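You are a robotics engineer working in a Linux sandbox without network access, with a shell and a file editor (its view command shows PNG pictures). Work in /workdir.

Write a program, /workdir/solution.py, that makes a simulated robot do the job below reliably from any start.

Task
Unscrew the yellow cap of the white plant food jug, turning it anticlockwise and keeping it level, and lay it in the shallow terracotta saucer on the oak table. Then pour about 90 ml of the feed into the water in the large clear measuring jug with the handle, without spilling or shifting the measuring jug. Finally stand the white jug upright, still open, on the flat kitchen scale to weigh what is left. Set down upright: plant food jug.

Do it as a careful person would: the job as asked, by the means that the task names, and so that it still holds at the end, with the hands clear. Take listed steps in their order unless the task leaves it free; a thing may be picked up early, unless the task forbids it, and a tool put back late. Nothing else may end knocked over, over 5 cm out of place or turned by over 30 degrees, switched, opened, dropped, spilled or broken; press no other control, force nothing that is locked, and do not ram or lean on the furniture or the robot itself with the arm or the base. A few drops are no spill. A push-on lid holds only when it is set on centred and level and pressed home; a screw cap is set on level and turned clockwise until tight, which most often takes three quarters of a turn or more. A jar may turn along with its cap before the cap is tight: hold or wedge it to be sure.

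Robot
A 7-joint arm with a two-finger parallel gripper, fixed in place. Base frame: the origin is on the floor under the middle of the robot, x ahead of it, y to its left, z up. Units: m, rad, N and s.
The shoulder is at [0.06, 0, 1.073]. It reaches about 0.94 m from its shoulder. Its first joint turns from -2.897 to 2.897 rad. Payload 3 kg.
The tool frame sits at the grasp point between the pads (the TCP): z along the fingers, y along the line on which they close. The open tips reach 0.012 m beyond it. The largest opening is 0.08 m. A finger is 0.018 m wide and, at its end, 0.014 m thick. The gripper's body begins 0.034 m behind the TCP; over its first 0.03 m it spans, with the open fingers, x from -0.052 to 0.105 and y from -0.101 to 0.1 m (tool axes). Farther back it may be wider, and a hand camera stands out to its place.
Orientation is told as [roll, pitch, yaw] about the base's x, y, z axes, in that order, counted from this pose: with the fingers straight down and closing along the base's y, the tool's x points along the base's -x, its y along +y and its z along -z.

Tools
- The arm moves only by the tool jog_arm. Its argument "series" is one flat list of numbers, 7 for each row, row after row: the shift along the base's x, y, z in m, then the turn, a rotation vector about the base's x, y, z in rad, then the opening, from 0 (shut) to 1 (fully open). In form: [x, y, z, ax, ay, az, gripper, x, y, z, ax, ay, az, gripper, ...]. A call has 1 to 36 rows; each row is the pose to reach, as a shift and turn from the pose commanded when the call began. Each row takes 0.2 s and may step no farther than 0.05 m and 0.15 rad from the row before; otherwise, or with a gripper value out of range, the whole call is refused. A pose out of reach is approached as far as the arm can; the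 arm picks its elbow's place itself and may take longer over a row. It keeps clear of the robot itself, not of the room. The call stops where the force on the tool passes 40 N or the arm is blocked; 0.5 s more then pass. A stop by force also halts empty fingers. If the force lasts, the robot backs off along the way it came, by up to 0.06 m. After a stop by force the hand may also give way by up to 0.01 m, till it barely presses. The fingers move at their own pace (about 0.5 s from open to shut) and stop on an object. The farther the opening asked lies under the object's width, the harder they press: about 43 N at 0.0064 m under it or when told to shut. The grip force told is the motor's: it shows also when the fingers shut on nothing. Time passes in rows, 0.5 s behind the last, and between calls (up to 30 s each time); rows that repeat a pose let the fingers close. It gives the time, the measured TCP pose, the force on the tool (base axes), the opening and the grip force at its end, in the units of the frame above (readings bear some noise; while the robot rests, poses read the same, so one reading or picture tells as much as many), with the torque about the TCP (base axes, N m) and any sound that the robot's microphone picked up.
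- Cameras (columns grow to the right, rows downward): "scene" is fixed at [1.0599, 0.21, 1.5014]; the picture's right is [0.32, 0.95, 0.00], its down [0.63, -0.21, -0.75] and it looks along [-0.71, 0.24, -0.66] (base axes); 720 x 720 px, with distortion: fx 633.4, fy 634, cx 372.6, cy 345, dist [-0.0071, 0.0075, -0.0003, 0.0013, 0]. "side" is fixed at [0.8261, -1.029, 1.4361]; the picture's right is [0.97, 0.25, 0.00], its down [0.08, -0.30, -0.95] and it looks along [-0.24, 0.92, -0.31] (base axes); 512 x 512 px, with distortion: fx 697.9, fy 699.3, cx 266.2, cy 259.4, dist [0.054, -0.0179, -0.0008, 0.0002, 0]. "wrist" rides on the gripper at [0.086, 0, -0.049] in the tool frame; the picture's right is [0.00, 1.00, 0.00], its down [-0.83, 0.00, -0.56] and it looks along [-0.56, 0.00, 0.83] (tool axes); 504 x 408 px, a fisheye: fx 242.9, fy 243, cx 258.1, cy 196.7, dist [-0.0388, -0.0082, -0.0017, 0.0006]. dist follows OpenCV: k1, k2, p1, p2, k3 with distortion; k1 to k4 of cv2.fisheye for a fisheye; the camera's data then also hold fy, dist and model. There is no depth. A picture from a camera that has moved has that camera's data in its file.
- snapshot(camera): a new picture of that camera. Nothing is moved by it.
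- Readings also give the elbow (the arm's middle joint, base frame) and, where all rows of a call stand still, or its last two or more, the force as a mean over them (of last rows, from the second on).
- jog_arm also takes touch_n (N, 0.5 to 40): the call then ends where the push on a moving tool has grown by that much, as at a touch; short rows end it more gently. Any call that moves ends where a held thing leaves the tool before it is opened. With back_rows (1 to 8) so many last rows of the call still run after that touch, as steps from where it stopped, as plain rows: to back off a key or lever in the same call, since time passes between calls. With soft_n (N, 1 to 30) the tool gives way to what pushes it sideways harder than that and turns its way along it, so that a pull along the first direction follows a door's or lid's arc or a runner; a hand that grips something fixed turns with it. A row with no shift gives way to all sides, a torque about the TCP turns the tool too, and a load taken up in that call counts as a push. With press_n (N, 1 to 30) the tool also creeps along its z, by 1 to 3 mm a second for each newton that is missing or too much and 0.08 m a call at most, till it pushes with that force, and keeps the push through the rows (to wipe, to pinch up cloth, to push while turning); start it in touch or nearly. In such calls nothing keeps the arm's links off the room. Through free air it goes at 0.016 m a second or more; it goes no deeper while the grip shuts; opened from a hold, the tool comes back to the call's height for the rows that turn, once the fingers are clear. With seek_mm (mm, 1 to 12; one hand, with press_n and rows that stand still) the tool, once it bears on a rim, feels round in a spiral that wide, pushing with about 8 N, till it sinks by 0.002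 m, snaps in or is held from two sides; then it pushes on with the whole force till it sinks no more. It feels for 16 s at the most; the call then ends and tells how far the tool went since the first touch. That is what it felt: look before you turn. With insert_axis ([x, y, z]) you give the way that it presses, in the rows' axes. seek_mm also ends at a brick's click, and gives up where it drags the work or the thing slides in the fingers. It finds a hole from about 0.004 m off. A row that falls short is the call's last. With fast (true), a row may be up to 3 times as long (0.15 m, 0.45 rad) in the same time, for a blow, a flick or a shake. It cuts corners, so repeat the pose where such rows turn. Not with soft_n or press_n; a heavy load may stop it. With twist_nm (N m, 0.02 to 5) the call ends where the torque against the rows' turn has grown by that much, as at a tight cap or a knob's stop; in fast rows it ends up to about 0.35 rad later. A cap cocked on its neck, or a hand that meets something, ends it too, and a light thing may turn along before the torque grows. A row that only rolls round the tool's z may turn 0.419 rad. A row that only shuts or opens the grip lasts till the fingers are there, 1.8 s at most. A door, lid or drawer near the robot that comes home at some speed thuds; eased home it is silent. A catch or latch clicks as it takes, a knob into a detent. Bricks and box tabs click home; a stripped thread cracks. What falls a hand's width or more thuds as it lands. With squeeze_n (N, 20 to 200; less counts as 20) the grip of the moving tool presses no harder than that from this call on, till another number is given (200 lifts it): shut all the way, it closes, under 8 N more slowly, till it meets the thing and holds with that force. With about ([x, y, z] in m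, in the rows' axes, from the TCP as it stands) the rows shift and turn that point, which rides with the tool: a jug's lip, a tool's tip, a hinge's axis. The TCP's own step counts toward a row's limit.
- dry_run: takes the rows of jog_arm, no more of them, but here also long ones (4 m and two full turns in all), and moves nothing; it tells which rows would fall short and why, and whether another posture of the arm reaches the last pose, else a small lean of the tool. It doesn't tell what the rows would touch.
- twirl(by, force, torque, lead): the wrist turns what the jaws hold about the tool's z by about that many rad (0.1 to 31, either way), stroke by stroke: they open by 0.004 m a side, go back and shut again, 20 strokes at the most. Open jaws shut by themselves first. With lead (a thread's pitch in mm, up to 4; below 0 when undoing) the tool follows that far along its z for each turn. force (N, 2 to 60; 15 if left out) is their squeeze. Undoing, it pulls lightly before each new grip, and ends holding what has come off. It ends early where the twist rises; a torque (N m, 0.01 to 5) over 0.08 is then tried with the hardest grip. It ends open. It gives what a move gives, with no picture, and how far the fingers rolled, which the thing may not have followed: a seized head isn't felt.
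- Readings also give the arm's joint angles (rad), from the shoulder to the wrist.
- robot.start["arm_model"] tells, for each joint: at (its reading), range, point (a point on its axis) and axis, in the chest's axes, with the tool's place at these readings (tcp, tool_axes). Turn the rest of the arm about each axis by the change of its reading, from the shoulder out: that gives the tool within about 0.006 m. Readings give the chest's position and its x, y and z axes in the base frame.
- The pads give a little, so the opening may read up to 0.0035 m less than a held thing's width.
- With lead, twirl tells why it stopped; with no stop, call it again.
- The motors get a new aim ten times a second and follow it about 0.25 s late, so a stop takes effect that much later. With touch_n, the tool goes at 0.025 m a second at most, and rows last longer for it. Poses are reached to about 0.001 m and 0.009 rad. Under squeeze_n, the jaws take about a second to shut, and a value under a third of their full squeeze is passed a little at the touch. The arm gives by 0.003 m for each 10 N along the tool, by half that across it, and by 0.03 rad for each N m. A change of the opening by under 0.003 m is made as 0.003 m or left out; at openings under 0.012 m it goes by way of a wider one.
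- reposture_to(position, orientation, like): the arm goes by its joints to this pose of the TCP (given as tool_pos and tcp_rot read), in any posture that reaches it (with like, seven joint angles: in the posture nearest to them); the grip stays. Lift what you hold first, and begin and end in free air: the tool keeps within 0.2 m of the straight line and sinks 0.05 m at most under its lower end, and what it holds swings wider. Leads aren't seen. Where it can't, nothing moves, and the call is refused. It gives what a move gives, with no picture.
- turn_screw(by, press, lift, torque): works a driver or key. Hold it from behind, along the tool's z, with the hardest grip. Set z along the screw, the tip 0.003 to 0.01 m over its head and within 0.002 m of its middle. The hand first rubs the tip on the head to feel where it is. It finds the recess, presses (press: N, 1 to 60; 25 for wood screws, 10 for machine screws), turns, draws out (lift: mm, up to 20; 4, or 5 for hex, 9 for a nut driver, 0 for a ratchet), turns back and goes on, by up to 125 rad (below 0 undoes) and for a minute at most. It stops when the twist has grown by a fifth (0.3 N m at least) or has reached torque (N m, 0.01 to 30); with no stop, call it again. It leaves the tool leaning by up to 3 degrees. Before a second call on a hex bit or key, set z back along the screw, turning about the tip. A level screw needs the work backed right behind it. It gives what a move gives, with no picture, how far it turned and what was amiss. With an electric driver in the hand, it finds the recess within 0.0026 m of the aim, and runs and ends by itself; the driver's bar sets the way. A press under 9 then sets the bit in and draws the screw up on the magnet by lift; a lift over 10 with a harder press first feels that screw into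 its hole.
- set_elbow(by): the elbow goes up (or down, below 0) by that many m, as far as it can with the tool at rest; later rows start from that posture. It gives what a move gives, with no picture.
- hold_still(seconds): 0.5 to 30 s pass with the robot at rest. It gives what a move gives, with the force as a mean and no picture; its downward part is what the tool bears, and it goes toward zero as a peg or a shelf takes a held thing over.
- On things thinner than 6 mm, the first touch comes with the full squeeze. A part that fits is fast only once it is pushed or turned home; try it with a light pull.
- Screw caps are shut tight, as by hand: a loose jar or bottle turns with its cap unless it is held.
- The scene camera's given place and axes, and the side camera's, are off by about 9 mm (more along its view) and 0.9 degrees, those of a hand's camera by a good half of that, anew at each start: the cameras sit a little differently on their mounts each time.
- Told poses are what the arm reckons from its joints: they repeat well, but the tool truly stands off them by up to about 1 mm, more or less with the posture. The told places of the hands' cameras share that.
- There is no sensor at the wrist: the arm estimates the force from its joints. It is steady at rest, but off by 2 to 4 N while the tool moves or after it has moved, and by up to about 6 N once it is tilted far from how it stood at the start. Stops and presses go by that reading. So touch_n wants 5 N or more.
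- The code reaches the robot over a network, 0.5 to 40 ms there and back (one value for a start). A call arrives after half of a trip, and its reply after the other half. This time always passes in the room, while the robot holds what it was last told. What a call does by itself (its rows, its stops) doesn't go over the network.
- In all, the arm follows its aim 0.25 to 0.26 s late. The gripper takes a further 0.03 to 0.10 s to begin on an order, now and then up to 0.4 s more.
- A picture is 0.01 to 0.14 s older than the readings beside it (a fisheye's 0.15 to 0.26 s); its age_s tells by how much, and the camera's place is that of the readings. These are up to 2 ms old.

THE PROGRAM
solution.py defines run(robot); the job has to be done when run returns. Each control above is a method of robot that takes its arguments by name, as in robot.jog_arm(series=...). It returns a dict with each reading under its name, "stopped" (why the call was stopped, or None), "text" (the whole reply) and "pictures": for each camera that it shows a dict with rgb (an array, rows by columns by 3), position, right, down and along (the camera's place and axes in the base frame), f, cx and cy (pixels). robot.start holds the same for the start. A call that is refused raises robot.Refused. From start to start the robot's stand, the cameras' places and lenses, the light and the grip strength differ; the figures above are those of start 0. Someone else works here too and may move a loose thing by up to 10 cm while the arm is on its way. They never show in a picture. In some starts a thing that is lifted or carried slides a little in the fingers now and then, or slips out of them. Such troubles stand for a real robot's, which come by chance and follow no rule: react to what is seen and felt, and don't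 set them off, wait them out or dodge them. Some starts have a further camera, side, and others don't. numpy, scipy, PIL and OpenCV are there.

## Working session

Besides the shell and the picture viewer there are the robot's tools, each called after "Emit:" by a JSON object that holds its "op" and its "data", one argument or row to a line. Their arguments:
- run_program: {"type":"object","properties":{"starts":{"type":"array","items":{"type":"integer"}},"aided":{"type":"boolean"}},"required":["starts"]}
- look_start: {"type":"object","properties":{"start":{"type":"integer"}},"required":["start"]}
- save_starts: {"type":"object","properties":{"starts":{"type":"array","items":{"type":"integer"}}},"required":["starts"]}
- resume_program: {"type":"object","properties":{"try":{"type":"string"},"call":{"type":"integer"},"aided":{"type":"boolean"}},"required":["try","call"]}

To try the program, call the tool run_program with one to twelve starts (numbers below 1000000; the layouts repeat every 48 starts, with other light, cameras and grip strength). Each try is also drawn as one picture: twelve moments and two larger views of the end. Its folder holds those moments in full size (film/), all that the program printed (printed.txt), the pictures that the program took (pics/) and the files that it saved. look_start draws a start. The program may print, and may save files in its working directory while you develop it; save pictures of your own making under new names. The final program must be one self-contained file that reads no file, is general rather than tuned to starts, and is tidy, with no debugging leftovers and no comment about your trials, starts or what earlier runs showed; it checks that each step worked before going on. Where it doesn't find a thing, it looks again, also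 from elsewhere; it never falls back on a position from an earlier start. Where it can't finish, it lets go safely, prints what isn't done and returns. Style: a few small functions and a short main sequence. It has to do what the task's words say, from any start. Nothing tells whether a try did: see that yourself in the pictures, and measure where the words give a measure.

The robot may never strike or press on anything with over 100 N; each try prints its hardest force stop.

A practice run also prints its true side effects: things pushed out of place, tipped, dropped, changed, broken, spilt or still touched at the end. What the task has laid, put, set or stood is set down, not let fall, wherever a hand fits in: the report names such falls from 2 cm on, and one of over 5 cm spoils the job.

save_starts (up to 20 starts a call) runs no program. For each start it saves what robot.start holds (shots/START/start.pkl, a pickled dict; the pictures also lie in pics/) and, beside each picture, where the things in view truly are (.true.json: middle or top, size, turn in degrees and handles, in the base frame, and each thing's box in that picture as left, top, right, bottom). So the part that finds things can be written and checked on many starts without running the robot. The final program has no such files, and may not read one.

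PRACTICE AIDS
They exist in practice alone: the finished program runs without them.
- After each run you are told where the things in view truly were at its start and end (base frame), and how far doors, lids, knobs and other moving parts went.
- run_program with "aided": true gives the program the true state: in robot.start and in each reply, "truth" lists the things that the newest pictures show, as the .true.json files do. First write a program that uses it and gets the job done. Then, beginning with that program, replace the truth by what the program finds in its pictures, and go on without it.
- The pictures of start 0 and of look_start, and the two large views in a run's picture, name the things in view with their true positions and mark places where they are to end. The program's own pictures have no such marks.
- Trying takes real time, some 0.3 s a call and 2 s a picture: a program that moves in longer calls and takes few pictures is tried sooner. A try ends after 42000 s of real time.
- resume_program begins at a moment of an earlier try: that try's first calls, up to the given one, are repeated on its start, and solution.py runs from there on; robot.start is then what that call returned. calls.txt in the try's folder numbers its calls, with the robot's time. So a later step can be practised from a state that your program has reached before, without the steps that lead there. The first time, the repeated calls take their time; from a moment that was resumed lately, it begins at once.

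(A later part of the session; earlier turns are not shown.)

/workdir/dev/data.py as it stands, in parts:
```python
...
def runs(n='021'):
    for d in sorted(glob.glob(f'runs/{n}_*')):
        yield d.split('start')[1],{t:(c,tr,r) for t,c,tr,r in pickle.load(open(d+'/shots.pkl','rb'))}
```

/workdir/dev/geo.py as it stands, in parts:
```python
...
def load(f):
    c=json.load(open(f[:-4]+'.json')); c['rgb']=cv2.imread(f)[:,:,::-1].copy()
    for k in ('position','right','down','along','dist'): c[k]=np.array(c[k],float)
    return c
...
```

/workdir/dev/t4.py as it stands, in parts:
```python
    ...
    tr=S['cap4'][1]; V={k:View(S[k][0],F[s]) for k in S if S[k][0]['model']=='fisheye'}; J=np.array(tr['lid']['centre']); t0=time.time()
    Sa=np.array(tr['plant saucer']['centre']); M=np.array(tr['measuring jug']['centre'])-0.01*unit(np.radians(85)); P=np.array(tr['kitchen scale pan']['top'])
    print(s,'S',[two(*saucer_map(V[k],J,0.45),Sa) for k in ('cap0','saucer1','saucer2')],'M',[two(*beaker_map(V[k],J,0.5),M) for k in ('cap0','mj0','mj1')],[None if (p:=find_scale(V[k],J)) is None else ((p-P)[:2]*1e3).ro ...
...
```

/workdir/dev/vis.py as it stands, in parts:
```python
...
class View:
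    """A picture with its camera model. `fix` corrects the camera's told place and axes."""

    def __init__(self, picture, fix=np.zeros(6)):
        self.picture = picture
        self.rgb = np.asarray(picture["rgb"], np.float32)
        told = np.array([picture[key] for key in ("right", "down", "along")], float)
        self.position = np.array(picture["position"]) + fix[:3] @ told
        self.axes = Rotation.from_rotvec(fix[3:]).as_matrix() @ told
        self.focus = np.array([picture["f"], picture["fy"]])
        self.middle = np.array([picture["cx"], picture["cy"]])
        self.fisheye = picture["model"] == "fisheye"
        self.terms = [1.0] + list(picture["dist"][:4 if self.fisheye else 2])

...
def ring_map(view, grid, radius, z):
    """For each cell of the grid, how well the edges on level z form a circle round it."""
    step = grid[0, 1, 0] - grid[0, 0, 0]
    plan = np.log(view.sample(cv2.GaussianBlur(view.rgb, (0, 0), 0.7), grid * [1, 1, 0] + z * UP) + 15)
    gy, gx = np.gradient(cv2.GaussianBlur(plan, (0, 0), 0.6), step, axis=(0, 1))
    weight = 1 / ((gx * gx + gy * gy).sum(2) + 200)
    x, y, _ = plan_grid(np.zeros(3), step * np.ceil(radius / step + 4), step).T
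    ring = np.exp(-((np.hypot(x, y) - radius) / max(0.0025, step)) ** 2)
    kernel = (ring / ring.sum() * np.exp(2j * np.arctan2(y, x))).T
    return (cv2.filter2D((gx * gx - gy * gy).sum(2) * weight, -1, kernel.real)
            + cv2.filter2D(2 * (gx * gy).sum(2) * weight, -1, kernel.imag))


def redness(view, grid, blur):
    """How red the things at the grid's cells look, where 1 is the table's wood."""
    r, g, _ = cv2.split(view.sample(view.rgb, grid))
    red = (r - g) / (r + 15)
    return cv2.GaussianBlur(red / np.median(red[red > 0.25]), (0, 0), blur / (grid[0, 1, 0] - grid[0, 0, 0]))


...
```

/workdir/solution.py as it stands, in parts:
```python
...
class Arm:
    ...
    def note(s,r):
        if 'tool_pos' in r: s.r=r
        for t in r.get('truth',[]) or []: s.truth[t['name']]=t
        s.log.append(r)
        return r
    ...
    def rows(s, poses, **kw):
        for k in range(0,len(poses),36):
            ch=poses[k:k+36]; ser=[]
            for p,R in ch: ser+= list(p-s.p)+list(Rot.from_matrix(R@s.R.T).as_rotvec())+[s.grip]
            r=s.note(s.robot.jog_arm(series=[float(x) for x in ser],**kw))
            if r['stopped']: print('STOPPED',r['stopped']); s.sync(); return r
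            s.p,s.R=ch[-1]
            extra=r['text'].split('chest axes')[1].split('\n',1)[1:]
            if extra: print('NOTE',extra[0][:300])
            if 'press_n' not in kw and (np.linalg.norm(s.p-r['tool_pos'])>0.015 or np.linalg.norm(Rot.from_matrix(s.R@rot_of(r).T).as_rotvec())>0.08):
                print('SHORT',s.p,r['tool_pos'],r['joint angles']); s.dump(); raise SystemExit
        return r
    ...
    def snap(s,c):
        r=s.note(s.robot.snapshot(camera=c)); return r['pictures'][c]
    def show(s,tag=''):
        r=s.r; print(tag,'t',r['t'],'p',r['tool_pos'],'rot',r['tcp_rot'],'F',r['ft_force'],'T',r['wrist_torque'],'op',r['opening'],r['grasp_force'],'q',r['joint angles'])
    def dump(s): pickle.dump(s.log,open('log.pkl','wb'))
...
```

View /workdir/view/m.png

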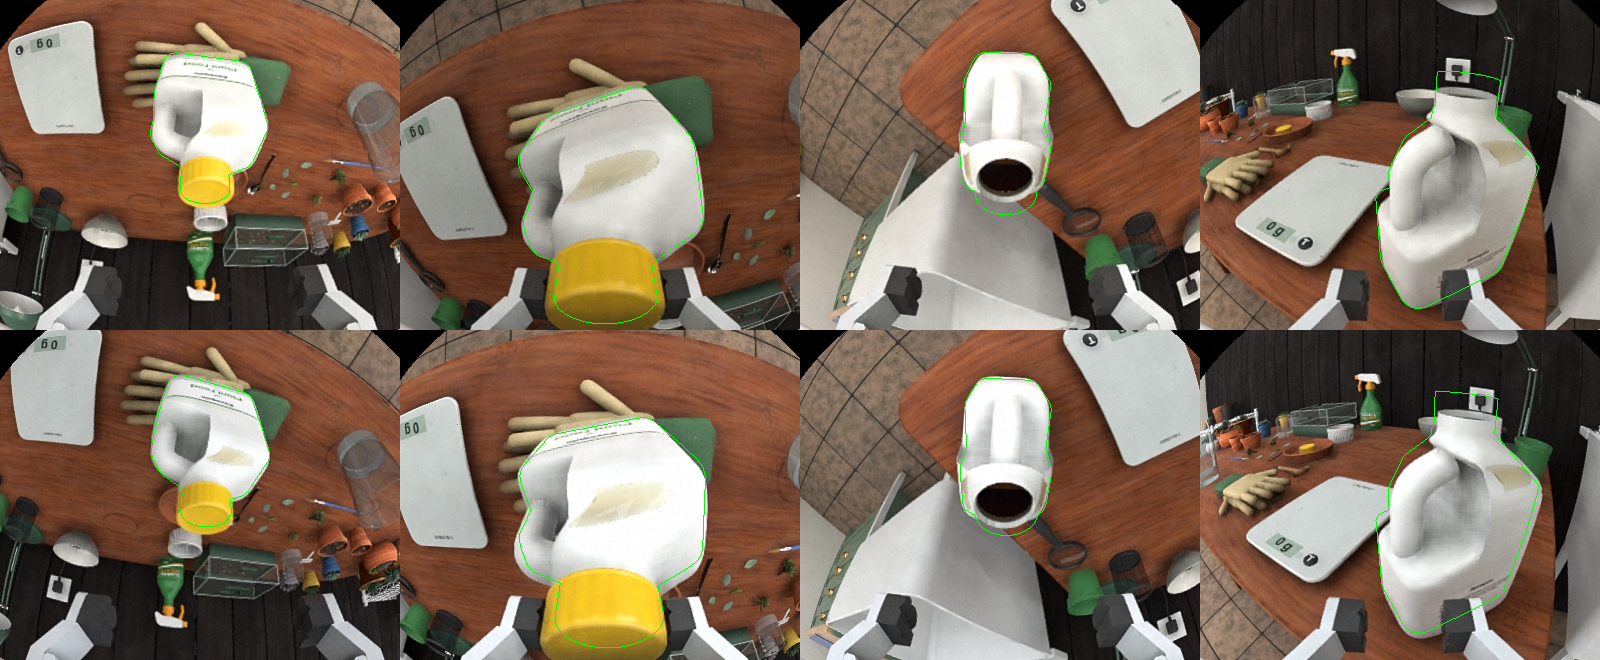

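```bash
cd /workdir; cat > dev/main.py <<'EOF'
"""Uncap the plant food jug, lay the cap in the saucer, pour 90 ml into the measuring jug, and weigh the rest."""
import cv2
import numpy as np
from scipy.optimize import least_squares, minimize
from scipy.spatial.transform import Rotation

UP = np.array([0.0, 0.0, 1.0])
SHOULDER = np.array([0.06, 0.0, 0.0])       # the floor under the first joint
LENS = np.array([0.086, 0.0, -0.049])       # the wrist camera's place and line of sight, in tool axes
SIGHT = np.array([-0.56, 0.0, 0.83])
TABLE_Z = 0.72
PAN_Z = TABLE_Z + 0.018
RIM_Z = TABLE_Z + 0.145                     # the measuring jug's rim
CAP_RADIUS, CAP_HEIGHT = 0.024, 0.022
CAP_TOP = 0.191                             # above the jug's foot
CAP_GRIP = 0.009                            # the pads hold the cap this far under its top
# The jug's own axes start under the neck, at its foot: x leads from the handle to the front, z up.
HANDLE = np.array([-0.045, 0.0, 0.109])
LIP = np.array([0.0215, 0.0, 0.187])
TOE = np.array([0.06, 0.0, 0.0])
DOSE = 90.0                                 # ml


class Failed(Exception):
    """A step did not work."""


# ---------------------------------------------------------------- geometry

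def unit(angle):
    return np.stack([np.cos(angle), np.sin(angle), np.zeros_like(angle)], -1)


def at(point, z):
    return np.array([point[0], point[1], z])


def wrap(angle, middle=0.0):
    return (angle - middle + np.pi) % (2 * np.pi) - np.pi + middle


def bearing(point):
    return np.arctan2(point[..., 1], point[..., 0] - SHOULDER[0])


def reach(point):
    return np.hypot(point[..., 1], point[..., 0] - SHOULDER[0])


def polar(angle, radius, z):
    return at(SHOULDER + radius * unit(angle), z)


def spin(vector):
    return Rotation.from_rotvec(vector).as_matrix()


def hand(yaw, pitch=0.0):
    """Tool axes: fingers down, then raised by `pitch` with the camera on top, then turned by `yaw`."""
    return spin(yaw * UP) @ spin([0, pitch, 0]) @ np.diag([-1.0, 1.0, -1.0])


def circle(centre, radius, count=72):
    return centre + radius * unit(np.linspace(0, 2 * np.pi, count, endpoint=False))


def slab(back, front, z, half=0.0415, corner=0.016):
    return np.vstack([circle(np.array([x, y, z]), corner, 16)
                      for x in (back + corner, front - corner) for y in (corner - half, half - corner)])


def ball(x, z, radius=0.012):
    return np.vstack([circle(np.array([x, 0, z + radius * np.sin(a)]), radius * np.cos(a), 12)
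                      for a in np.linspace(-1.2, 1.2, 5)])


JUG_PARTS = [np.vstack(part) for part in (
    (slab(-0.059, 0.059, 0.004), slab(-0.059, 0.059, 0.082)),
    (slab(-0.012, 0.059, 0.08), slab(-0.012, 0.059, 0.125), circle(0.16 * UP, 0.023)),
    (circle(0.16 * UP, 0.0215), circle(0.178 * UP, 0.0215)),
    (ball(-0.045, 0.085), ball(-0.045, 0.12)),
    (ball(-0.045, 0.12), ball(-0.036, 0.137)),
    (ball(-0.036, 0.137), ball(-0.015, 0.148)))]


# ---------------------------------------------------------------- seeing

class View:
    """A picture with its camera model. `fix` corrects the camera's told place and axes."""

    def __init__(self, picture, fix=np.zeros(6)):
        self.picture = picture
        told = np.array([picture[key] for key in ("right", "down", "along")], float)
        self.position = np.array(picture["position"]) + fix[:3] @ told
        self.axes = spin(fix[3:]) @ told
        self.focus = np.array([picture["f"], picture.get("fy", picture["f"])])
        self.middle = np.array([picture["cx"], picture["cy"]])
        self.fisheye = picture.get("model") == "fisheye"
        self.terms = [1.0] + list(picture.get("dist", [])[:4 if self.fisheye else 2])

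    @property
    def rgb(self):
        return np.asarray(self.picture["rgb"], np.float32)

    def bend(self, angle):
        """How far from the picture's middle, in focal lengths, a ray this far off the axis lands."""
        r = angle if self.fisheye else np.tan(np.minimum(angle, 1.0))
        return r * np.polyval(self.terms[::-1], r * r)

    def project(self, points):
        q = (points - self.position) @ self.axes.T
        side = np.hypot(q[..., 0], q[..., 1]) + 1e-12
        angle = np.minimum(np.arctan2(side, q[..., 2]), 1.5)
        return q[..., :2] * (self.bend(angle) / side)[..., None] * self.focus + self.middle

    def on_level(self, pixel, z):
        q = (pixel - self.middle) / self.focus
        side = np.hypot(*q) + 1e-12
        angles = np.linspace(0, 1.5 if self.fisheye else 1.0, 600)
        angle = np.interp(side, self.bend(angles), angles)
        ray = np.append(q / side * np.sin(angle), np.cos(angle)) @ self.axes
        return self.position + ray * (z - self.position[2]) / min(ray[2], -0.05)

    def sample(self, image, points):
        pixels = self.project(points).astype(np.float32)
        return cv2.remap(image, pixels[..., 0], pixels[..., 1], cv2.INTER_LINEAR)

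    def yellow(self):
        r, g, b = cv2.split(cv2.GaussianBlur(self.rgb, (0, 0), 0.7))
        return (np.minimum(r, g) - b) / (np.maximum(r, g) + 25) * (r > 0.9 * g) * (g > 0.62 * r)

    def white(self):
        return np.clip((self.rgb.min(2) / (self.rgb.max(2) + 20) - 0.5) / 0.22, 0, 1)


def blobs(mask, least):
    """The outlines of the mask's patches that span at least so many pixels."""
    outlines = cv2.findContours(mask.astype(np.uint8), cv2.RETR_LIST, cv2.CHAIN_APPROX_NONE)[0]
    return [o[:, 0].astype(np.float32) for o in outlines if cv2.contourArea(cv2.convexHull(o)) >= least]


def round_patches(view, mask, z, radius):
    """Where on level z lie the mask's patches that have about this radius."""
    for outline in blobs(mask, 30):
        pixel, size = cv2.minEnclosingCircle(outline)
        point = view.on_level(np.array(pixel), z)
        expected = cv2.minEnclosingCircle(view.project(circle(point, radius)).astype(np.float32))[1]
        if 0.7 < size / expected < 1.5 and cv2.contourArea(outline) > 1.5 * size ** 2 and reach(point) < 1.0:
            yield point


def tops_white_jug(view, point):
    return view.sample(view.white(), circle(point - 0.06 * UP, 0.036)[None]).mean() > 0.3


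def spot_cap(view):
    """Roughly the top of the yellow cap that sits on a white jug."""
    patches = round_patches(view, view.yellow() > 0.36, TABLE_Z + CAP_TOP + 0.015, CAP_RADIUS)
    return next((p for p in patches if tops_white_jug(view, p)), None)


def spot_loose_cap(view):
    """The middle of the cap where it lies at the table's height."""
    return next(round_patches(view, view.yellow() > 0.4, TABLE_Z + 0.018, CAP_RADIUS), None)


def spot_mouth(view):
    """The dark mouth of the open jug."""
    patches = round_patches(view, view.rgb.max(2) < 0.45 * np.percentile(view.rgb, 95), TABLE_Z + 0.175, 0.02)
    return next((p for p in patches if tops_white_jug(view, p)), None)


def extents(pixels):
    """How far the pixels reach in 16 directions: right, down, left and up are 0, 4, 8 and 12."""
    return (pixels @ unit(np.arange(16) * np.pi / 8)[:, :2].T).max(0)


def cap_extents(view, top):
    rings = ((0, CAP_RADIUS - 0.0015), (0.002, CAP_RADIUS), (CAP_HEIGHT, CAP_RADIUS))
    return extents(view.project(np.vstack([circle(top - depth * UP, radius) for depth, radius in rings])))


def cap_outline(view, top):
    """The extents of the yellow patch that best suits a cap about there."""
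    fine = cv2.resize(view.yellow(), None, fx=3, fy=3, interpolation=cv2.INTER_CUBIC)
    expected = cap_extents(view, top)
    width = expected[0] + expected[8]
    found = [extents((outline - 1) / 3) for outline in blobs(fine > 0.28, 2.5 * width ** 2)]
    found = [e for e in found if e[0] + e[8] < 1.6 * width and np.abs(e - expected).max() < 1.5 * width]
    return min(found, key=lambda e: np.abs(e - expected).max(), default=None)


def fit_cap(pictures, top, fix):
    """The top of a level cap and the camera's correction, which only several pictures may change."""
    outlines = [cap_outline(View(p, fix), top) for p in pictures]
    if any(outline is None for outline in outlines):
        return None, fix
    leeway = np.repeat([0.014, 0.018], 3) * (1 if len(pictures) > 1 else 0.001)

    def misfit(x):
        gaps = [cap_extents(View(p, x[3:9]), x[:3]) + x[9] - o for p, o in zip(pictures, outlines)]
        return np.concatenate(gaps + [(x[3:9] - fix) / leeway, [x[9] / 0.5]])

    best = least_squares(misfit, np.r_[top, fix, 0], loss="soft_l1", f_scale=0.5, x_scale=[0.001] * 9 + [1])
    return (best.x[:3], best.x[3:9]) if np.abs(best.fun[:-7]).mean() < 1.6 else (None, fix)


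def plan_grid(centre, size, step=0.002):
    offsets = np.arange(-size, size + step / 2, step)
    return centre + np.stack([*np.meshgrid(offsets, offsets), np.zeros((len(offsets),) * 2)], -1)


def grid_under(view, z):
    return plan_grid(at(view.on_level(view.middle, z), z), 0.46)


def ring_map(view, grid, radius, z):
    """For each cell of the grid, how well the edges on level z form a circle round it."""
    plan = np.log(view.sample(cv2.GaussianBlur(view.rgb, (0, 0), 0.7), grid * [1, 1, 0] + z * UP) + 15)
    gy, gx = np.gradient(cv2.GaussianBlur(plan, (0, 0), 0.6), 0.002, axis=(0, 1))
    weight = 1 / ((gx * gx + gy * gy).sum(2) + 200)
    x, y, _ = np.moveaxis(plan_grid(np.zeros(3), 0.084), 2, 0)
    ring = np.exp(-((np.hypot(x, y) - radius) / 0.0025) ** 2)
    kernel = ring / ring.sum() * np.exp(2j * np.arctan2(y, x))
    return (cv2.filter2D((gx * gx - gy * gy).sum(2) * weight, -1, kernel.real)
            + cv2.filter2D(2 * (gx * gy).sum(2) * weight, -1, kernel.imag))


def redness(view, grid, blur):
    """How red the things at the grid's cells look, where 1 is the table's wood."""
    r, g, _ = cv2.split(view.sample(view.rgb, grid))
    red = (r - g) / (r + 15)
    return cv2.GaussianBlur(red / np.median(np.append(red[red > 0.25], 0.4)), (0, 0), blur / 0.002)


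def peak(score, grid, least):
    best = np.unravel_index(np.argmax(score), score.shape)
    return grid[best] if score[best] > least else None


def spot_saucer(view):
    grid = grid_under(view, TABLE_Z + 0.008)
    rings = ring_map(view, grid, 0.074, TABLE_Z + 0.028) + 0.5 * ring_map(view, grid, 0.056, TABLE_Z + 0.009)
    return peak(rings * (redness(view, grid, 0.025) > 0.6), grid, 0.62)


def spot_beaker(view):
    """The measuring jug: a wide rim above a disc of water, with wood all round."""
    grid = grid_under(view, TABLE_Z + 0.015)
    rims, water = ring_map(view, grid, 0.06, RIM_Z), ring_map(view, grid, 0.051, TABLE_Z + 0.03)
    return peak(np.minimum(rims + water, 3.5 * rims) * (redness(view, grid, 0.08) > 0.45), grid, 0.7)


def spot_scale(view):
    """The middle of the pan, which lies a little off the white slab's middle, away from the display."""
    grid = grid_under(view, PAN_Z)
    white = cv2.morphologyEx(view.sample(view.white(), grid), cv2.MORPH_OPEN, np.ones((5, 5)))
    for outline in blobs(white > 0.5, 6000):
        cell, sides, angle = cv2.minAreaRect(outline)
        if np.abs(np.sort(sides) * 0.002 - [0.17, 0.22]).max() < 0.025:
            middle = grid[0, 0] + np.append(cell, 0) * 0.002
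            length = unit(np.radians(angle + (90 if sides[0] < sides[1] else 0)))
            strip = plan_grid(np.zeros(3), 1, 0.05) @ [0.06 * np.cross(UP, length), 0.015 * length, UP]
            busy = [view.sample(view.rgb, middle + end * 0.085 * length + strip).std((0, 1)).sum() for end in (1, -1)]
            return middle + length * (-0.017 if busy[0] > busy[1] else 0.017)
    return None


def spot_parking(view, saucer):
    """Bare table where the jug is in easy reach and out of the arm's way to the saucer."""
    grid = grid_under(view, TABLE_Z)
    room = 0.002 * cv2.distanceTransform((redness(view, grid, 0.002) > 0.6).astype(np.uint8), cv2.DIST_L2, 5)
    handy = (bearing(grid) < bearing(saucer) - 0.45) & (np.abs(reach(grid) - 0.67) < 0.09)
    return peak(handy * (np.minimum(room, 0.1) - 0.1 * np.abs(reach(grid) - 0.68)), grid, 0.062)


class JugOutline:
    """Scores how well a pose of the jug puts its outline on the white edges in some views."""

    def __init__(self, views):
        self.views = views
        whites = [np.maximum(view.white(), view.yellow() > 0.4) for view in views]
        self.edges = [cv2.GaussianBlur(w, (0, 0), 1) - cv2.GaussianBlur(w, (0, 0), 3) for w in whites]

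    def score(self, foot, axes):
        total = 0.0
        for view, edges in zip(self.views, self.edges):
            mask = np.zeros(edges.shape, np.uint8)
            for part in JUG_PARTS:
                corners = np.round(16 * view.project(foot + part @ axes.T)).astype(np.int32)
                cv2.fillConvexPoly(mask, cv2.convexHull(corners), 255, cv2.LINE_AA, 4)
            total += np.vdot(edges, mask.astype(np.float32)) / 255
        return total

    def heading(self, foot, choices=np.radians(np.arange(0, 360, 3))):
        return max(choices, key=lambda heading: self.score(foot, spin(heading * UP)))

    def refine(self, pose_of, steps):
        """The best pose near pose_of(0), searched in steps of about these sizes."""
        best = np.zeros(len(steps))
        for size in (1.0, -0.5):
            simplex = best + np.vstack([0 * best, size * np.diag(steps)])
            best = minimize(lambda x: -self.score(*pose_of(x)), best, method="Nelder-Mead",
                            options={"initial_simplex": simplex, "maxfev": 40 * len(steps)}).x
        return pose_of(best)


# ---------------------------------------------------------------- moving

class Arm:
    """Keeps the commanded pose, the last readings and the wrist camera's correction."""

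    def __init__(self, robot):
        self.robot, self.grip, self.fix = robot, 1.0, np.zeros(6)
        self.read(robot.start)
        self.resync()

    def read(self, reply):
        self.tcp = np.array(reply["tool_pos"])
        self.axes = Rotation.from_euler("xyz", reply["tcp_rot"]).as_matrix() @ hand(0)
        self.push = reply["ft_force"][2]
        self.width = reply["opening"]
        self.roll = reply["joint angles"][6]

    def resync(self):
        self.aim = self.tcp, self.axes

    def follow(self, poses, **options):
        """Run through the poses; False if the arm was stopped."""
        for first in range(0, len(poses), 36):
            (place, axes), part = self.aim, poses[first:first + 36]
            rows = [[*(p - place), *Rotation.from_matrix(a @ axes.T).as_rotvec(), self.grip] for p, a in part]
            reply = self.robot.jog_arm(series=np.ravel(rows).tolist(), **options)
            self.read(reply)
            if reply["stopped"]:
                self.resync()
                return False
            self.aim = part[-1]
        return True

    def shift(self, offset, turn=0.0, step=0.004, **options):
        """Go straight by the offset, turning about the vertical."""
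        place, axes = self.aim
        count = int(max(np.linalg.norm(offset) / step, abs(turn) / 0.03)) + 1
        shares = np.arange(1, count + 1) / count
        return self.follow([(place + s * offset, spin(s * turn * UP) @ axes) for s in shares], **options)

    def travel(self, goal, axes=None, speed=0.045):
        """Swing smoothly round the shoulder to a pose in free air; False if the arm was stopped."""
        start, now = self.aim
        axes = now if axes is None else axes
        yaws = [wrap(np.arctan2(-now[0, 1], now[1, 1]), bearing(start) - self.roll),
                wrap(np.arctan2(-axes[0, 1], axes[1, 1]), bearing(goal) + 0.35)]
        turn = (yaws[1] - yaws[0]) * UP
        lean = Rotation.from_matrix(spin(-turn) @ axes @ now.T).as_rotvec()
        ends = np.array([[bearing(p), reach(p), p[2]] for p in (start, goal)])
        length = np.linalg.norm((ends[1] - ends[0]) * [ends[:, 1].max(), 1, 1])
        count = int(1.5 * max(length, (abs(turn[2]) + np.linalg.norm(lean)) / 3.2) / speed) + 2
        shares = np.minimum(np.arange(1, count + 3) / count, 1)
        if not self.follow([(polar(*(ends[0] + s * (ends[1] - ends[0]))), spin(s * turn) @ spin(s * lean) @ now)
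                            for s in shares ** 2 * (3 - 2 * shares)]):
            return False
        self.resync()
        return np.linalg.norm(self.tcp - goal) < 0.02

    def go(self, goal, axes=None, speed=0.045):
        if not self.travel(goal, axes, speed):
            raise Failed("the arm did not get to %s" % np.round(goal, 2))

    def jaws(self, opening, rows=4, **options):
        self.grip = opening
        self.follow([self.aim] * rows, **options)

    def lower(self, force, depth):
        """Sink step by step until something bears this much more of the load; False if nothing does."""
        self.shift(-0.002 * UP)
        free = self.push
        for _ in range(int(depth / 0.002)):
            if not self.shift(-0.002 * UP) or self.push - free > force:
                return True
        return False

    def look(self):
        return View(self.robot.snapshot(camera="wrist")["pictures"]["wrist"], self.fix)

    def look_at(self, point, side, pitch, distance):
        axes = hand(bearing(point) + side, pitch)
        self.go(point - axes @ (LENS + distance * SIGHT), axes)
        return self.look()

    def look_down(self, point):
        return self.look_at(polar(bearing(point), np.clip(reach(point), 0.55, 0.8), TABLE_Z), 2.7, 0.55, 0.45)


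def locate(arm, spot, near, name):
    """Look for a thing from above, near a place and then to both sides, until two pictures agree."""
    for aside in (0.0, 0.4, -0.4, 0.8, -0.8):
        first = spot(arm.look_down(polar(bearing(near) + aside, 0.7 if aside else reach(near), TABLE_Z)))
        second = None if first is None else spot(arm.look_down(first))
        if second is not None and np.linalg.norm(second - first) < 0.04:
            return second
    raise Failed("the %s was not found" % name)


# ---------------------------------------------------------------- the cap

def first_guess(robot):
    """Where a fixed camera shows the cap, or else a place ahead of the hand."""
    found = [spot_cap(View(picture)) for picture in robot.start["pictures"].values()]
    return next((p for p in found if p is not None), polar(bearing(np.array(robot.start["tool_pos"])), 0.65, TABLE_Z))


def survey_jug(arm, near):
    """The cap's top and the jug's heading, from views all round that also calibrate the wrist camera."""
    for _ in range(3):
        near = locate(arm, spot_cap, near, "capped jug")
        sides = ((2.7, 0.5, 0.26), (2.7, 0.0, 0.18), (1.3, 0.0, 0.24), (0.0, -0.4, 0.21), (-1.0, 0.0, 0.26))
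        pictures = [arm.look_at(near, *side).picture for side in sides]
        top, arm.fix = fit_cap(pictures, near, arm.fix)
        if top is not None:
            return top, JugOutline([View(p, arm.fix) for p in pictures]).heading(top - CAP_TOP * UP)
    raise Failed("the cap does not show upright and at rest")


def reach_round_cap(arm, top, axes):
    """Set the open fingers round the cap; False if it is no longer there."""
    arm.grip = 1.0
    arm.go(top + 0.06 * UP, axes)
    seen = fit_cap([arm.look().picture], top, arm.fix)[0]
    if seen is None or np.linalg.norm(seen - top) > 0.012:
        return False
    arm.shift(at(seen, arm.tcp[2] - 0.03) - arm.tcp, step=0.01)
    return arm.shift((top[2] - CAP_GRIP - arm.tcp[2]) * UP, touch_n=12)


def cap_slide(arm):
    """How far the cap has slid down the pads, or None if it is out of them."""
    top = fit_cap([arm.look().picture], arm.tcp + CAP_GRIP * UP, arm.fix)[0] if arm.width > 0.042 else None
    return None if top is None else arm.tcp[2] + CAP_GRIP - top[2]


def let_cap_go(arm):
    arm.jaws(1.0)
    arm.shift(0.07 * UP, step=0.01)
    arm.resync()


def loosen_cap(arm, heading):
    """Press the jug down so that it stays while the cap turns. Gives its new heading and whether the cap gave."""
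    arm.jaws(0.0, rows=12, press_n=30)
    arm.resync()
    arm.shift(-0.0015 * UP)
    turn = 0.9 if arm.shift(0 * UP, turn=0.9) else 0.0
    arm.jaws(0.0, rows=12, press_n=1)
    arm.resync()
    foot = arm.tcp - (CAP_TOP - CAP_GRIP) * UP
    turned = JugOutline([arm.look()]).heading(foot, heading + np.arange(-0.1, 1.0, 0.03))
    return turned, turn - (turned - heading) > 0.45


def carry_by_cap(arm, place, turn):
    """Lift the jug, take it low over the table and stand it at the place, turned. False if it slipped."""
    resting = arm.push
    arm.shift(0.02 * UP)
    slide = cap_slide(arm)
    firm = slide is not None and slide < 0.006 and arm.push < resting - 8
    arrived = firm and arm.travel(at(place, arm.tcp[2]), spin(turn * UP) @ arm.axes, speed=0.025)
    if arrived:
        arm.shift((place[2] + CAP_TOP - CAP_GRIP + 0.022 - arm.tcp[2]) * UP)
    if arm.width > 0.042 and arm.push < resting - 8:
        arm.lower(14, 0.07)
    let_cap_go(arm)
    return arrived


def easy_heading(place):
    """The jug's heading that suits the arm when it holds the handle from the side."""
    return bearing(place) - 0.22


def loosen_and_park(arm, near):
    """Loosen the cap, then move the jug out of the arm's way to the saucer. Gives the cap's top and the saucer."""
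    top, heading = survey_jug(arm, near)
    saucer = locate(arm, spot_saucer, top, "saucer")
    place = spot_parking(arm.look_down(polar(bearing(saucer) - 0.65, 0.7, TABLE_Z)), saucer)
    place = locate(arm, spot_scale, top, "scale") if place is None else place
    loose = False
    for _ in range(5):
        roll = wrap(easy_heading(place) - heading) - (bearing(place) - bearing(top))
        if reach_round_cap(arm, top, hand(bearing(top) + (0.8 if loose else 0.0) - roll / 2)):
            arm.jaws(0.0, squeeze_n=200)
            if not loose and arm.width > 0.042:
                heading, loose = loosen_cap(arm, heading)
            if loose and carry_by_cap(arm, place, wrap(easy_heading(place) - heading)):
                return place + CAP_TOP * UP, saucer
        let_cap_go(arm)
        top, heading = survey_jug(arm, arm.tcp)
    raise Failed("the jug kept slipping" if loose else "the cap would not loosen")


def unscrew_cap(arm, top):
    """Spin the loosened cap off and lift it clear of the neck."""
    for _ in range(4):
        if not reach_round_cap(arm, top, hand(bearing(top) + 0.8)):
            let_cap_go(arm)
            top = survey_jug(arm, top)[0]
            continue
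        arm.read(arm.robot.twirl(by=-8, lead=-3, force=20))
        arm.resync()
        arm.jaws(0.0, rows=6, squeeze_n=25)
        top, resting = arm.tcp + CAP_GRIP * UP, arm.push
        arm.shift(0.008 * UP)
        if arm.push > resting - 9:
            arm.shift(0.022 * UP)
            slide = cap_slide(arm)
            if slide is not None and slide < 0.007:
                return
            if slide is None and fit_cap([arm.look().picture], top, arm.fix)[0] is None:
                return
            arm.shift(-max(0.03 - (slide or 0.03), 0) * UP)
        else:
            arm.shift(-0.008 * UP)
        let_cap_go(arm)
    raise Failed("the cap would not come off")


def leaning_hand(point):
    """Fingers that lean outward as much as it takes to reach the point at the table's height."""
    return hand(bearing(point) + np.pi, np.interp(reach(point), [0.7, 0.85], [0.0, 0.61]))


def pick_up_cap(arm):
    arm.grip = 1.0
    arm.shift(0.05 * UP, step=0.02)
    cap = locate(arm, spot_loose_cap, arm.tcp, "dropped cap")
    arm.go(cap + 0.06 * UP, leaning_hand(cap))
    arm.shift(-0.06 * UP, touch_n=8)
    arm.jaws(0.0, rows=6, squeeze_n=25)
    arm.shift(0.06 * UP, step=0.01)


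def release_cap(arm):
    """Set the held cap down. If it clings to a pad, hold it against the ground and draw that pad away."""
    held = cap_outline(arm.look(), arm.tcp + CAP_GRIP * UP)
    side = 0
    for _ in range(4):
        arm.lower(5, 0.05)
        arm.jaws(0.85)
        if side:
            arm.shift(-0.002 * UP)
            arm.shift(0.012 * side * arm.axes[:, 1], step=0.002)
        arm.shift(0.02 * UP)
        arm.shift(-0.012 * side * arm.axes[:, 1])
        now = cap_outline(arm.look(), arm.tcp + CAP_GRIP * UP)
        if held is None or now is None or now[4] < held[4] - 10:
            return
        side = np.sign(now[0] - now[8] - held[0] + held[8])


def lay_cap_in_saucer(arm, saucer):
    for _ in range(3):
        arm.shift(0.04 * UP, step=0.01)
        arm.travel(polar(bearing(saucer), 0.68, TABLE_Z + 0.2), hand(bearing(saucer) + np.pi, 0.5), speed=0.035)
        seen = spot_saucer(arm.look())
        saucer = locate(arm, spot_saucer, saucer, "saucer") if seen is None else seen
        target = polar(bearing(saucer), min(reach(saucer) - 0.02, 0.875), TABLE_Z + 0.065)
        if arm.width > 0.015 and arm.travel(target + 0.04 * UP, leaning_hand(target), speed=0.03):
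            arm.shift(-0.04 * UP, step=0.01)
            release_cap(arm)
        arm.go(polar(bearing(saucer), reach(arm.tcp) - 0.04, TABLE_Z + 0.16))
        view = arm.look_down(saucer)
        cap, seen = spot_loose_cap(view), spot_saucer(view)
        saucer = saucer if seen is None else seen
        if cap is not None and np.linalg.norm((cap - saucer)[:2]) < 0.05:
            return
        pick_up_cap(arm)
    raise Failed("the cap did not stay in the saucer")


# ---------------------------------------------------------------- the open jug

def survey_open_jug(arm, near):
    """The pose of the open jug where it stands."""
    mouth = locate(arm, spot_mouth, near, "open jug")
    outline = JugOutline([arm.look_at(mouth, *side) for side in ((1.2, 0.0, 0.24), (-0.2, -0.3, 0.22), (-1.6, 0.45, 0.22))])
    foot = at(mouth, near[2] - CAP_TOP)
    heading = outline.heading(foot)
    return outline.refine(lambda x: (foot + at(x, 0), spin((heading + x[2]) * UP)), [0.003, 0.003, 0.04])


class Hold:
    """How the jug sits in the hand."""

    def __init__(self, arm, foot, axes):
        self.foot, self.axes = arm.axes.T @ (foot - arm.tcp), arm.axes.T @ axes

    def jug(self, arm):
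        return arm.tcp + arm.axes @ self.foot, arm.axes @ self.axes

    def tool(self, foot, axes):
        return foot - axes @ self.axes.T @ self.foot, axes @ self.axes.T


def seen_hold(arm, hold):
    """The hold as the wrist camera shows it now: the jug may have sagged or slid on the pads."""
    foot, axes = hold.jug(arm)

    def pose_of(x):
        return arm.tcp + spin(x[:3]) @ (foot - arm.tcp) + x[3] * axes[:, 2], spin(x[:3]) @ axes

    return Hold(arm, *JugOutline([arm.look()]).refine(pose_of, [0.04, 0.04, 0.04, 0.003]))


def withdraw(arm, foot_z):
    """Open the jaws a little and draw the finger level out of the handle."""
    arm.jaws(0.42)
    outward = -at(arm.axes[:, 2], 0)
    arm.shift(0.004 * outward + (foot_z + HANDLE[2] - arm.aim[0][2]) * UP)
    arm.shift(0.03 * outward, step=0.003)
    arm.shift(0.06 * outward, step=0.015)
    arm.resync()


def take_by_handle(arm, top):
    """Lift the open jug with one finger through its handle, coming from the side and a little from behind."""
    for _ in range(3):
        foot, axes = survey_open_jug(arm, top)
        grip = hand(np.arctan2(axes[1, 0], axes[0, 0]) - np.radians(115), np.radians(89))
        handle, inward = foot + axes @ HANDLE, grip[:, 2]
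        arm.grip = 0.4
        arm.go(handle - 0.12 * inward + 0.12 * UP, grip)
        mouth = spot_mouth(arm.look())
        if mouth is None or np.linalg.norm((mouth - foot)[:2]) < 0.02:
            arm.go(handle - 0.1 * inward)
            arm.go(handle - 0.035 * inward, speed=0.02)
            arm.shift(handle - arm.tcp, step=0.003)
            arm.jaws(0.0, squeeze_n=200)
            hold, resting = Hold(arm, foot, axes), arm.push
            arm.look()
            if 0.019 < arm.width < 0.028:
                arm.shift(0.024 * UP, step=0.003)
                if arm.width > 0.019 and arm.push < resting - 10:
                    return seen_hold(arm, hold)
                arm.shift(-0.024 * UP, step=0.003)
            withdraw(arm, foot[2])
        arm.go(at(arm.tcp, TABLE_Z + 0.33))
    raise Failed("the handle could not be gripped")


def carry(arm, hold, foot, heading):
    """Take the jug upright to a place, gently."""
    arm.go(*hold.tool(foot, spin(heading * UP)), speed=0.025)


def stand_on_scale(arm, hold, pan):
    carry(arm, hold, at(pan, hold.jug(arm)[0][2]), easy_heading(pan))
    hold = seen_hold(arm, hold)
    carry(arm, hold, pan + 0.012 * UP, easy_heading(pan))
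    if not arm.lower(16, 0.04):
        raise Failed("the scale did not take the jug's weight")
    withdraw(arm, pan[2])
    arm.go(arm.tcp + 0.1 * UP)
    mouth = spot_mouth(arm.look())
    arm.go(arm.tcp + 0.12 * UP)
    if mouth is None or np.linalg.norm((mouth - pan)[:2]) > 0.05:
        raise Failed("the jug does not show upright on the scale")


def pouring_pose(beaker, tilt):
    """The tilted jug with its lip and its lowest edge both over the measuring jug, as low as is safe."""
    heading = bearing(beaker) + 0.1
    axes = spin(heading * UP) @ spin([0, tilt, 0])
    lead = min(0.032, (axes @ (LIP - TOE)) @ unit(heading) / 2)
    foot = beaker + lead * unit(heading) - axes @ LIP
    return at(foot, RIM_Z + 0.018 - (axes @ TOE)[2]), axes


def tilt_jug(arm, hold, beaker, start, end, seconds):
    shares = np.linspace(0, 1, int(round(seconds / 0.2)) + 1)[1:]
    return arm.follow([hold.tool(*pouring_pose(beaker, np.radians(start + s * (end - start)))) for s in shares])


def watch_beaker(arm, hold, beaker):
    """A view of the measuring jug from low beside it, past the jug in the hand."""
    foot = polar(bearing(beaker) - 0.36, reach(beaker) - 0.03, TABLE_Z + 0.065)
    carry(arm, hold, at(foot, hold.jug(arm)[0][2]), easy_heading(foot))
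    carry(arm, hold, foot, easy_heading(foot))
    return arm.look()


def pour(arm, hold, beaker):
    watch_beaker(arm, hold, beaker)
    hold = seen_hold(arm, hold)
    foot, axes = pouring_pose(beaker, 0.0)
    arm.go(at(arm.tcp, hold.tool(foot, axes)[0][2]), speed=0.025)
    arm.go(*hold.tool(foot, axes), speed=0.025)
    do_pour(arm, hold, beaker)
    watch_beaker(arm, hold, beaker)
    return hold


def do_pour(arm, hold, beaker):
    tilt_jug(arm, hold, beaker, 0, 20, 2.4)
    arm.look()
    tilt_jug(arm, hold, beaker, 20, 0, 2.4)


def run(robot):
    arm = Arm(robot)
    try:
        top, saucer = loosen_and_park(arm, first_guess(robot))
        unscrew_cap(arm, top)
        lay_cap_in_saucer(arm, saucer)
        beaker = locate(arm, spot_beaker, polar(bearing(saucer) + 0.3, 0.7, TABLE_Z), "measuring jug")
        pan = locate(arm, spot_scale, polar(bearing(top) + 0.25, 0.7, TABLE_Z), "scale")
        hold = take_by_handle(arm, top)
        arm.shift(0.04 * UP)
        hold = pour(arm, hold, beaker)
        stand_on_scale(arm, hold, pan)
        print("Done.")
    except (Failed, robot.Refused) as trouble:
        print("Not finished:", trouble)
EOF
cat > dev/wrap.py <<'EOF'


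# ---- development wrapper
import pickle, sys, time, inspect, traceback
np.set_printoptions(precision=4, suppress=True, linewidth=200)
class Abort(BaseException): pass
class Spy:
    def __init__(s, robot):
        s.robot, s.start, s.Refused, s.log, s.truth, s.t0, s.n = robot, robot.start, robot.Refused, [], {}, time.time(), 0
        s.last = {k: v for k, v in robot.start.items() if k != 'pictures'}; s.fix = None
    def __getattr__(s, name):
        def call(**kw):
            if time.time() - s.t0 > LIMIT: print('WATCHDOG'); raise Abort
            where = [f for f in inspect.stack(0)[1:] if f.filename.endswith('solution.py')]
            t = time.time(); r = getattr(s.robot, name)(**kw); s.n += 1
            for x in r.get('truth') or []: s.truth[x['name']] = x
            if 'tool_pos' in r: s.last = {k: v for k, v in r.items() if k not in ('pictures', 'truth')}
            arm = next((f.frame.f_locals['self'] for f in where if type(f.frame.f_locals.get('self')).__name__ == 'Arm'), None)
            s.log.append(dict(n=s.n, call=name, stack=[f.function for f in where][::-1], real=time.time() - t, r=s.last, truth=dict(s.truth),
                              pic=(r.get('pictures') or {}).get(kw.get('camera')), fix=None if arm is None else arm.fix.copy(),
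                              hold=next(((h.foot, h.axes) for f in where if (h := f.frame.f_locals.get('hold')) is not None), None)))
            if name != 'snapshot' and r.get('stopped') and name != 'twirl': print(s.n, 'stop in', s.log[-1]['stack'][2:], r['stopped'][:60])
            if time.time() - t > 20:
                open('slow.txt', 'a').write('%d %s t=%s real=%.0f\n' % (s.n, name, s.last['t'], time.time() - t)); pickle.dump(s.log, open('log.pkl', 'wb'))
            j = s.truth.get('plant food jug')
            if j and j['tilt'] > 14 and 'do_pour' not in s.log[-1]['stack'] and 'pour_once' not in s.log[-1]['stack']: print('JUG TILTED', s.log[-1]['stack']); raise Abort
            return r
        return call
LIMIT = 1500
_run = run
def run(robot):
    spy = Spy(robot)
    try: _run(spy)
    except Abort: pass
    finally: pickle.dump(spy.log, open('log.pkl', 'wb'))
EOF
cat dev/main.py dev/wrap.py > solution.py; cat > dev/t5.py <<'EOF'
from main import *; from data import *
F=pickle.load(open('dev/fix.pkl','rb'))
class Rb: pass
bad=[]
for k in range(60):
    r=Rb(); r.start=pickle.load(open(f'shots/{k}/start.pkl','rb')); J=np.array([(0.46,0.531),(0.424,0.495),(0.353,0.566),(0.424,0.566),(0.353,0.495),(0.389,0.531)][k%6])
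    bad.append(int(np.linalg.norm(first_guess(r)[:2]-J)*1e3))
print(bad)
def e(p,T): return None if p is None else ((p-T)[:2]*1e3).round()
for s,S in runs():
    if 'mj0' not in S: continue
    tr=S['cap4'][1]; V={k:View(S[k][0],F[s]) for k in S if S[k][0]['model']=='fisheye'}; J=np.array(tr['lid']['centre'])
    Sa=np.array(tr['plant saucer']['centre']); M=np.array(tr['measuring jug']['centre'])-0.01*unit(np.radians(85)); P=np.array(tr['kitchen scale pan']['top']); C=np.array(S['mouth0'][1]['plant food jug']['centre'])
    print(s,'cap',e(spot_cap(V['cap0']),J),'S',e(spot_saucer(V['cap0']),Sa),e(spot_saucer(V['saucer2']),Sa),'M',e(spot_beaker(V['cap0']),M),e(spot_beaker(V['mj0']),M),'P',e(spot_scale(V['cap0']),P),'park',e(spot_parking(V['park'],Sa),C),'mouth',[e(spot_mouth(V[k]),C) for k in ('mouth0','mouth2','side0')],'loose',e(spot_loose_cap(V['mj0']),Sa))
EOF
python dev/t5.py | sed 's/array//g'
```

```text
[5, 38, 3, 29, 3, 43, 6, 12, 46, 21, 43, 14, 13, 23, 16, 8, 6, 40, 13, 25, 18, 33, 34, 5, 17, 37, 15, 11, 5, 20, 72, 113, 76, 98, 45, 51, 130, 86, 63, 39, 23, 11, 143, 103, 66, 46, 68, 11, 63, 6, 38, 28, 4, 4, 29, 11, 23, 13, 8, 47]
0 cap [-2. -0.] S [-7.  1.] [5. 8.] M [-6. -9.] [-2. -2.] P [ 5. -1.] park [-14.  -9.] mouth [([-1., -2.]), ([-1.,  2.]), None] loose [ -4. -13.]
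1006 cap [-1.  1.] S [-5.  3.] [3. 3.] M [-12.   5.] [-1. -5.] P [-1.  1.] park [15. 15.] mouth [([ 2., -4.]), ([1., 2.]), None] loose [ 1. -2.]
137 cap [-0. -2.] S [-2. -4.] [8. 8.] M [-1. -7.] [ 1. -5.] P [ 4. -7.] park [15. 16.] mouth [([-2.,  0.]), ([-0., -0.]), None] loose [-116.   55.]
16 cap [-1. -1.] S [-9. -3.] [2. 5.] M [-10.  -2.] [-1. -6.] P [-7. -1.] park [56. 25.] mouth [([-4., -5.]), ([-1.,  2.]), None] loose [-5. -2.]
2 cap [ 1. -2.] S [8. 5.] [4. 4.] M [-1. -3.] [ 3. -1.] P [10. -7.] park [31. 30.] mouth [([ 1., -5.]), ([-0., -3.]), None] loose [21.  1.]
29 cap [-0. -1.] S [-3. -2.] [6. 5.] M [-3. -6.] [ 2. -7.] P [ 0. -4.] park [19. -1.] mouth [([-271.,  714.]), ([0., 3.]), ([-494.,  551.])] loose [-155. -206.]
3 cap [ 0. -0.] S [-1.  2.] [4. 3.] M [-3. -0.] [ 5. -3.] P [-0.  1.] park [-19. -15.] mouth [([-256.,  654.]), ([-1.,  1.]), None] loose None
9 cap [ 222. -458.] S [ 3. -0.] [-0.  0.] M [ 4. -5.] [ 6. -6.] P [ 4. -6.] park [-20. -12.] mouth [([-0., -3.]), ([-0., -1.]), None] loose None
912345 cap [ 227. -454.] S [2. 7.] [0. 0.] M [-3.  3.] [ 3. -4.] P [4. 1.] park [-17. -11.] mouth [([2., 0.]), ([1., 0.]), None] loose [ -9. -20.]
```

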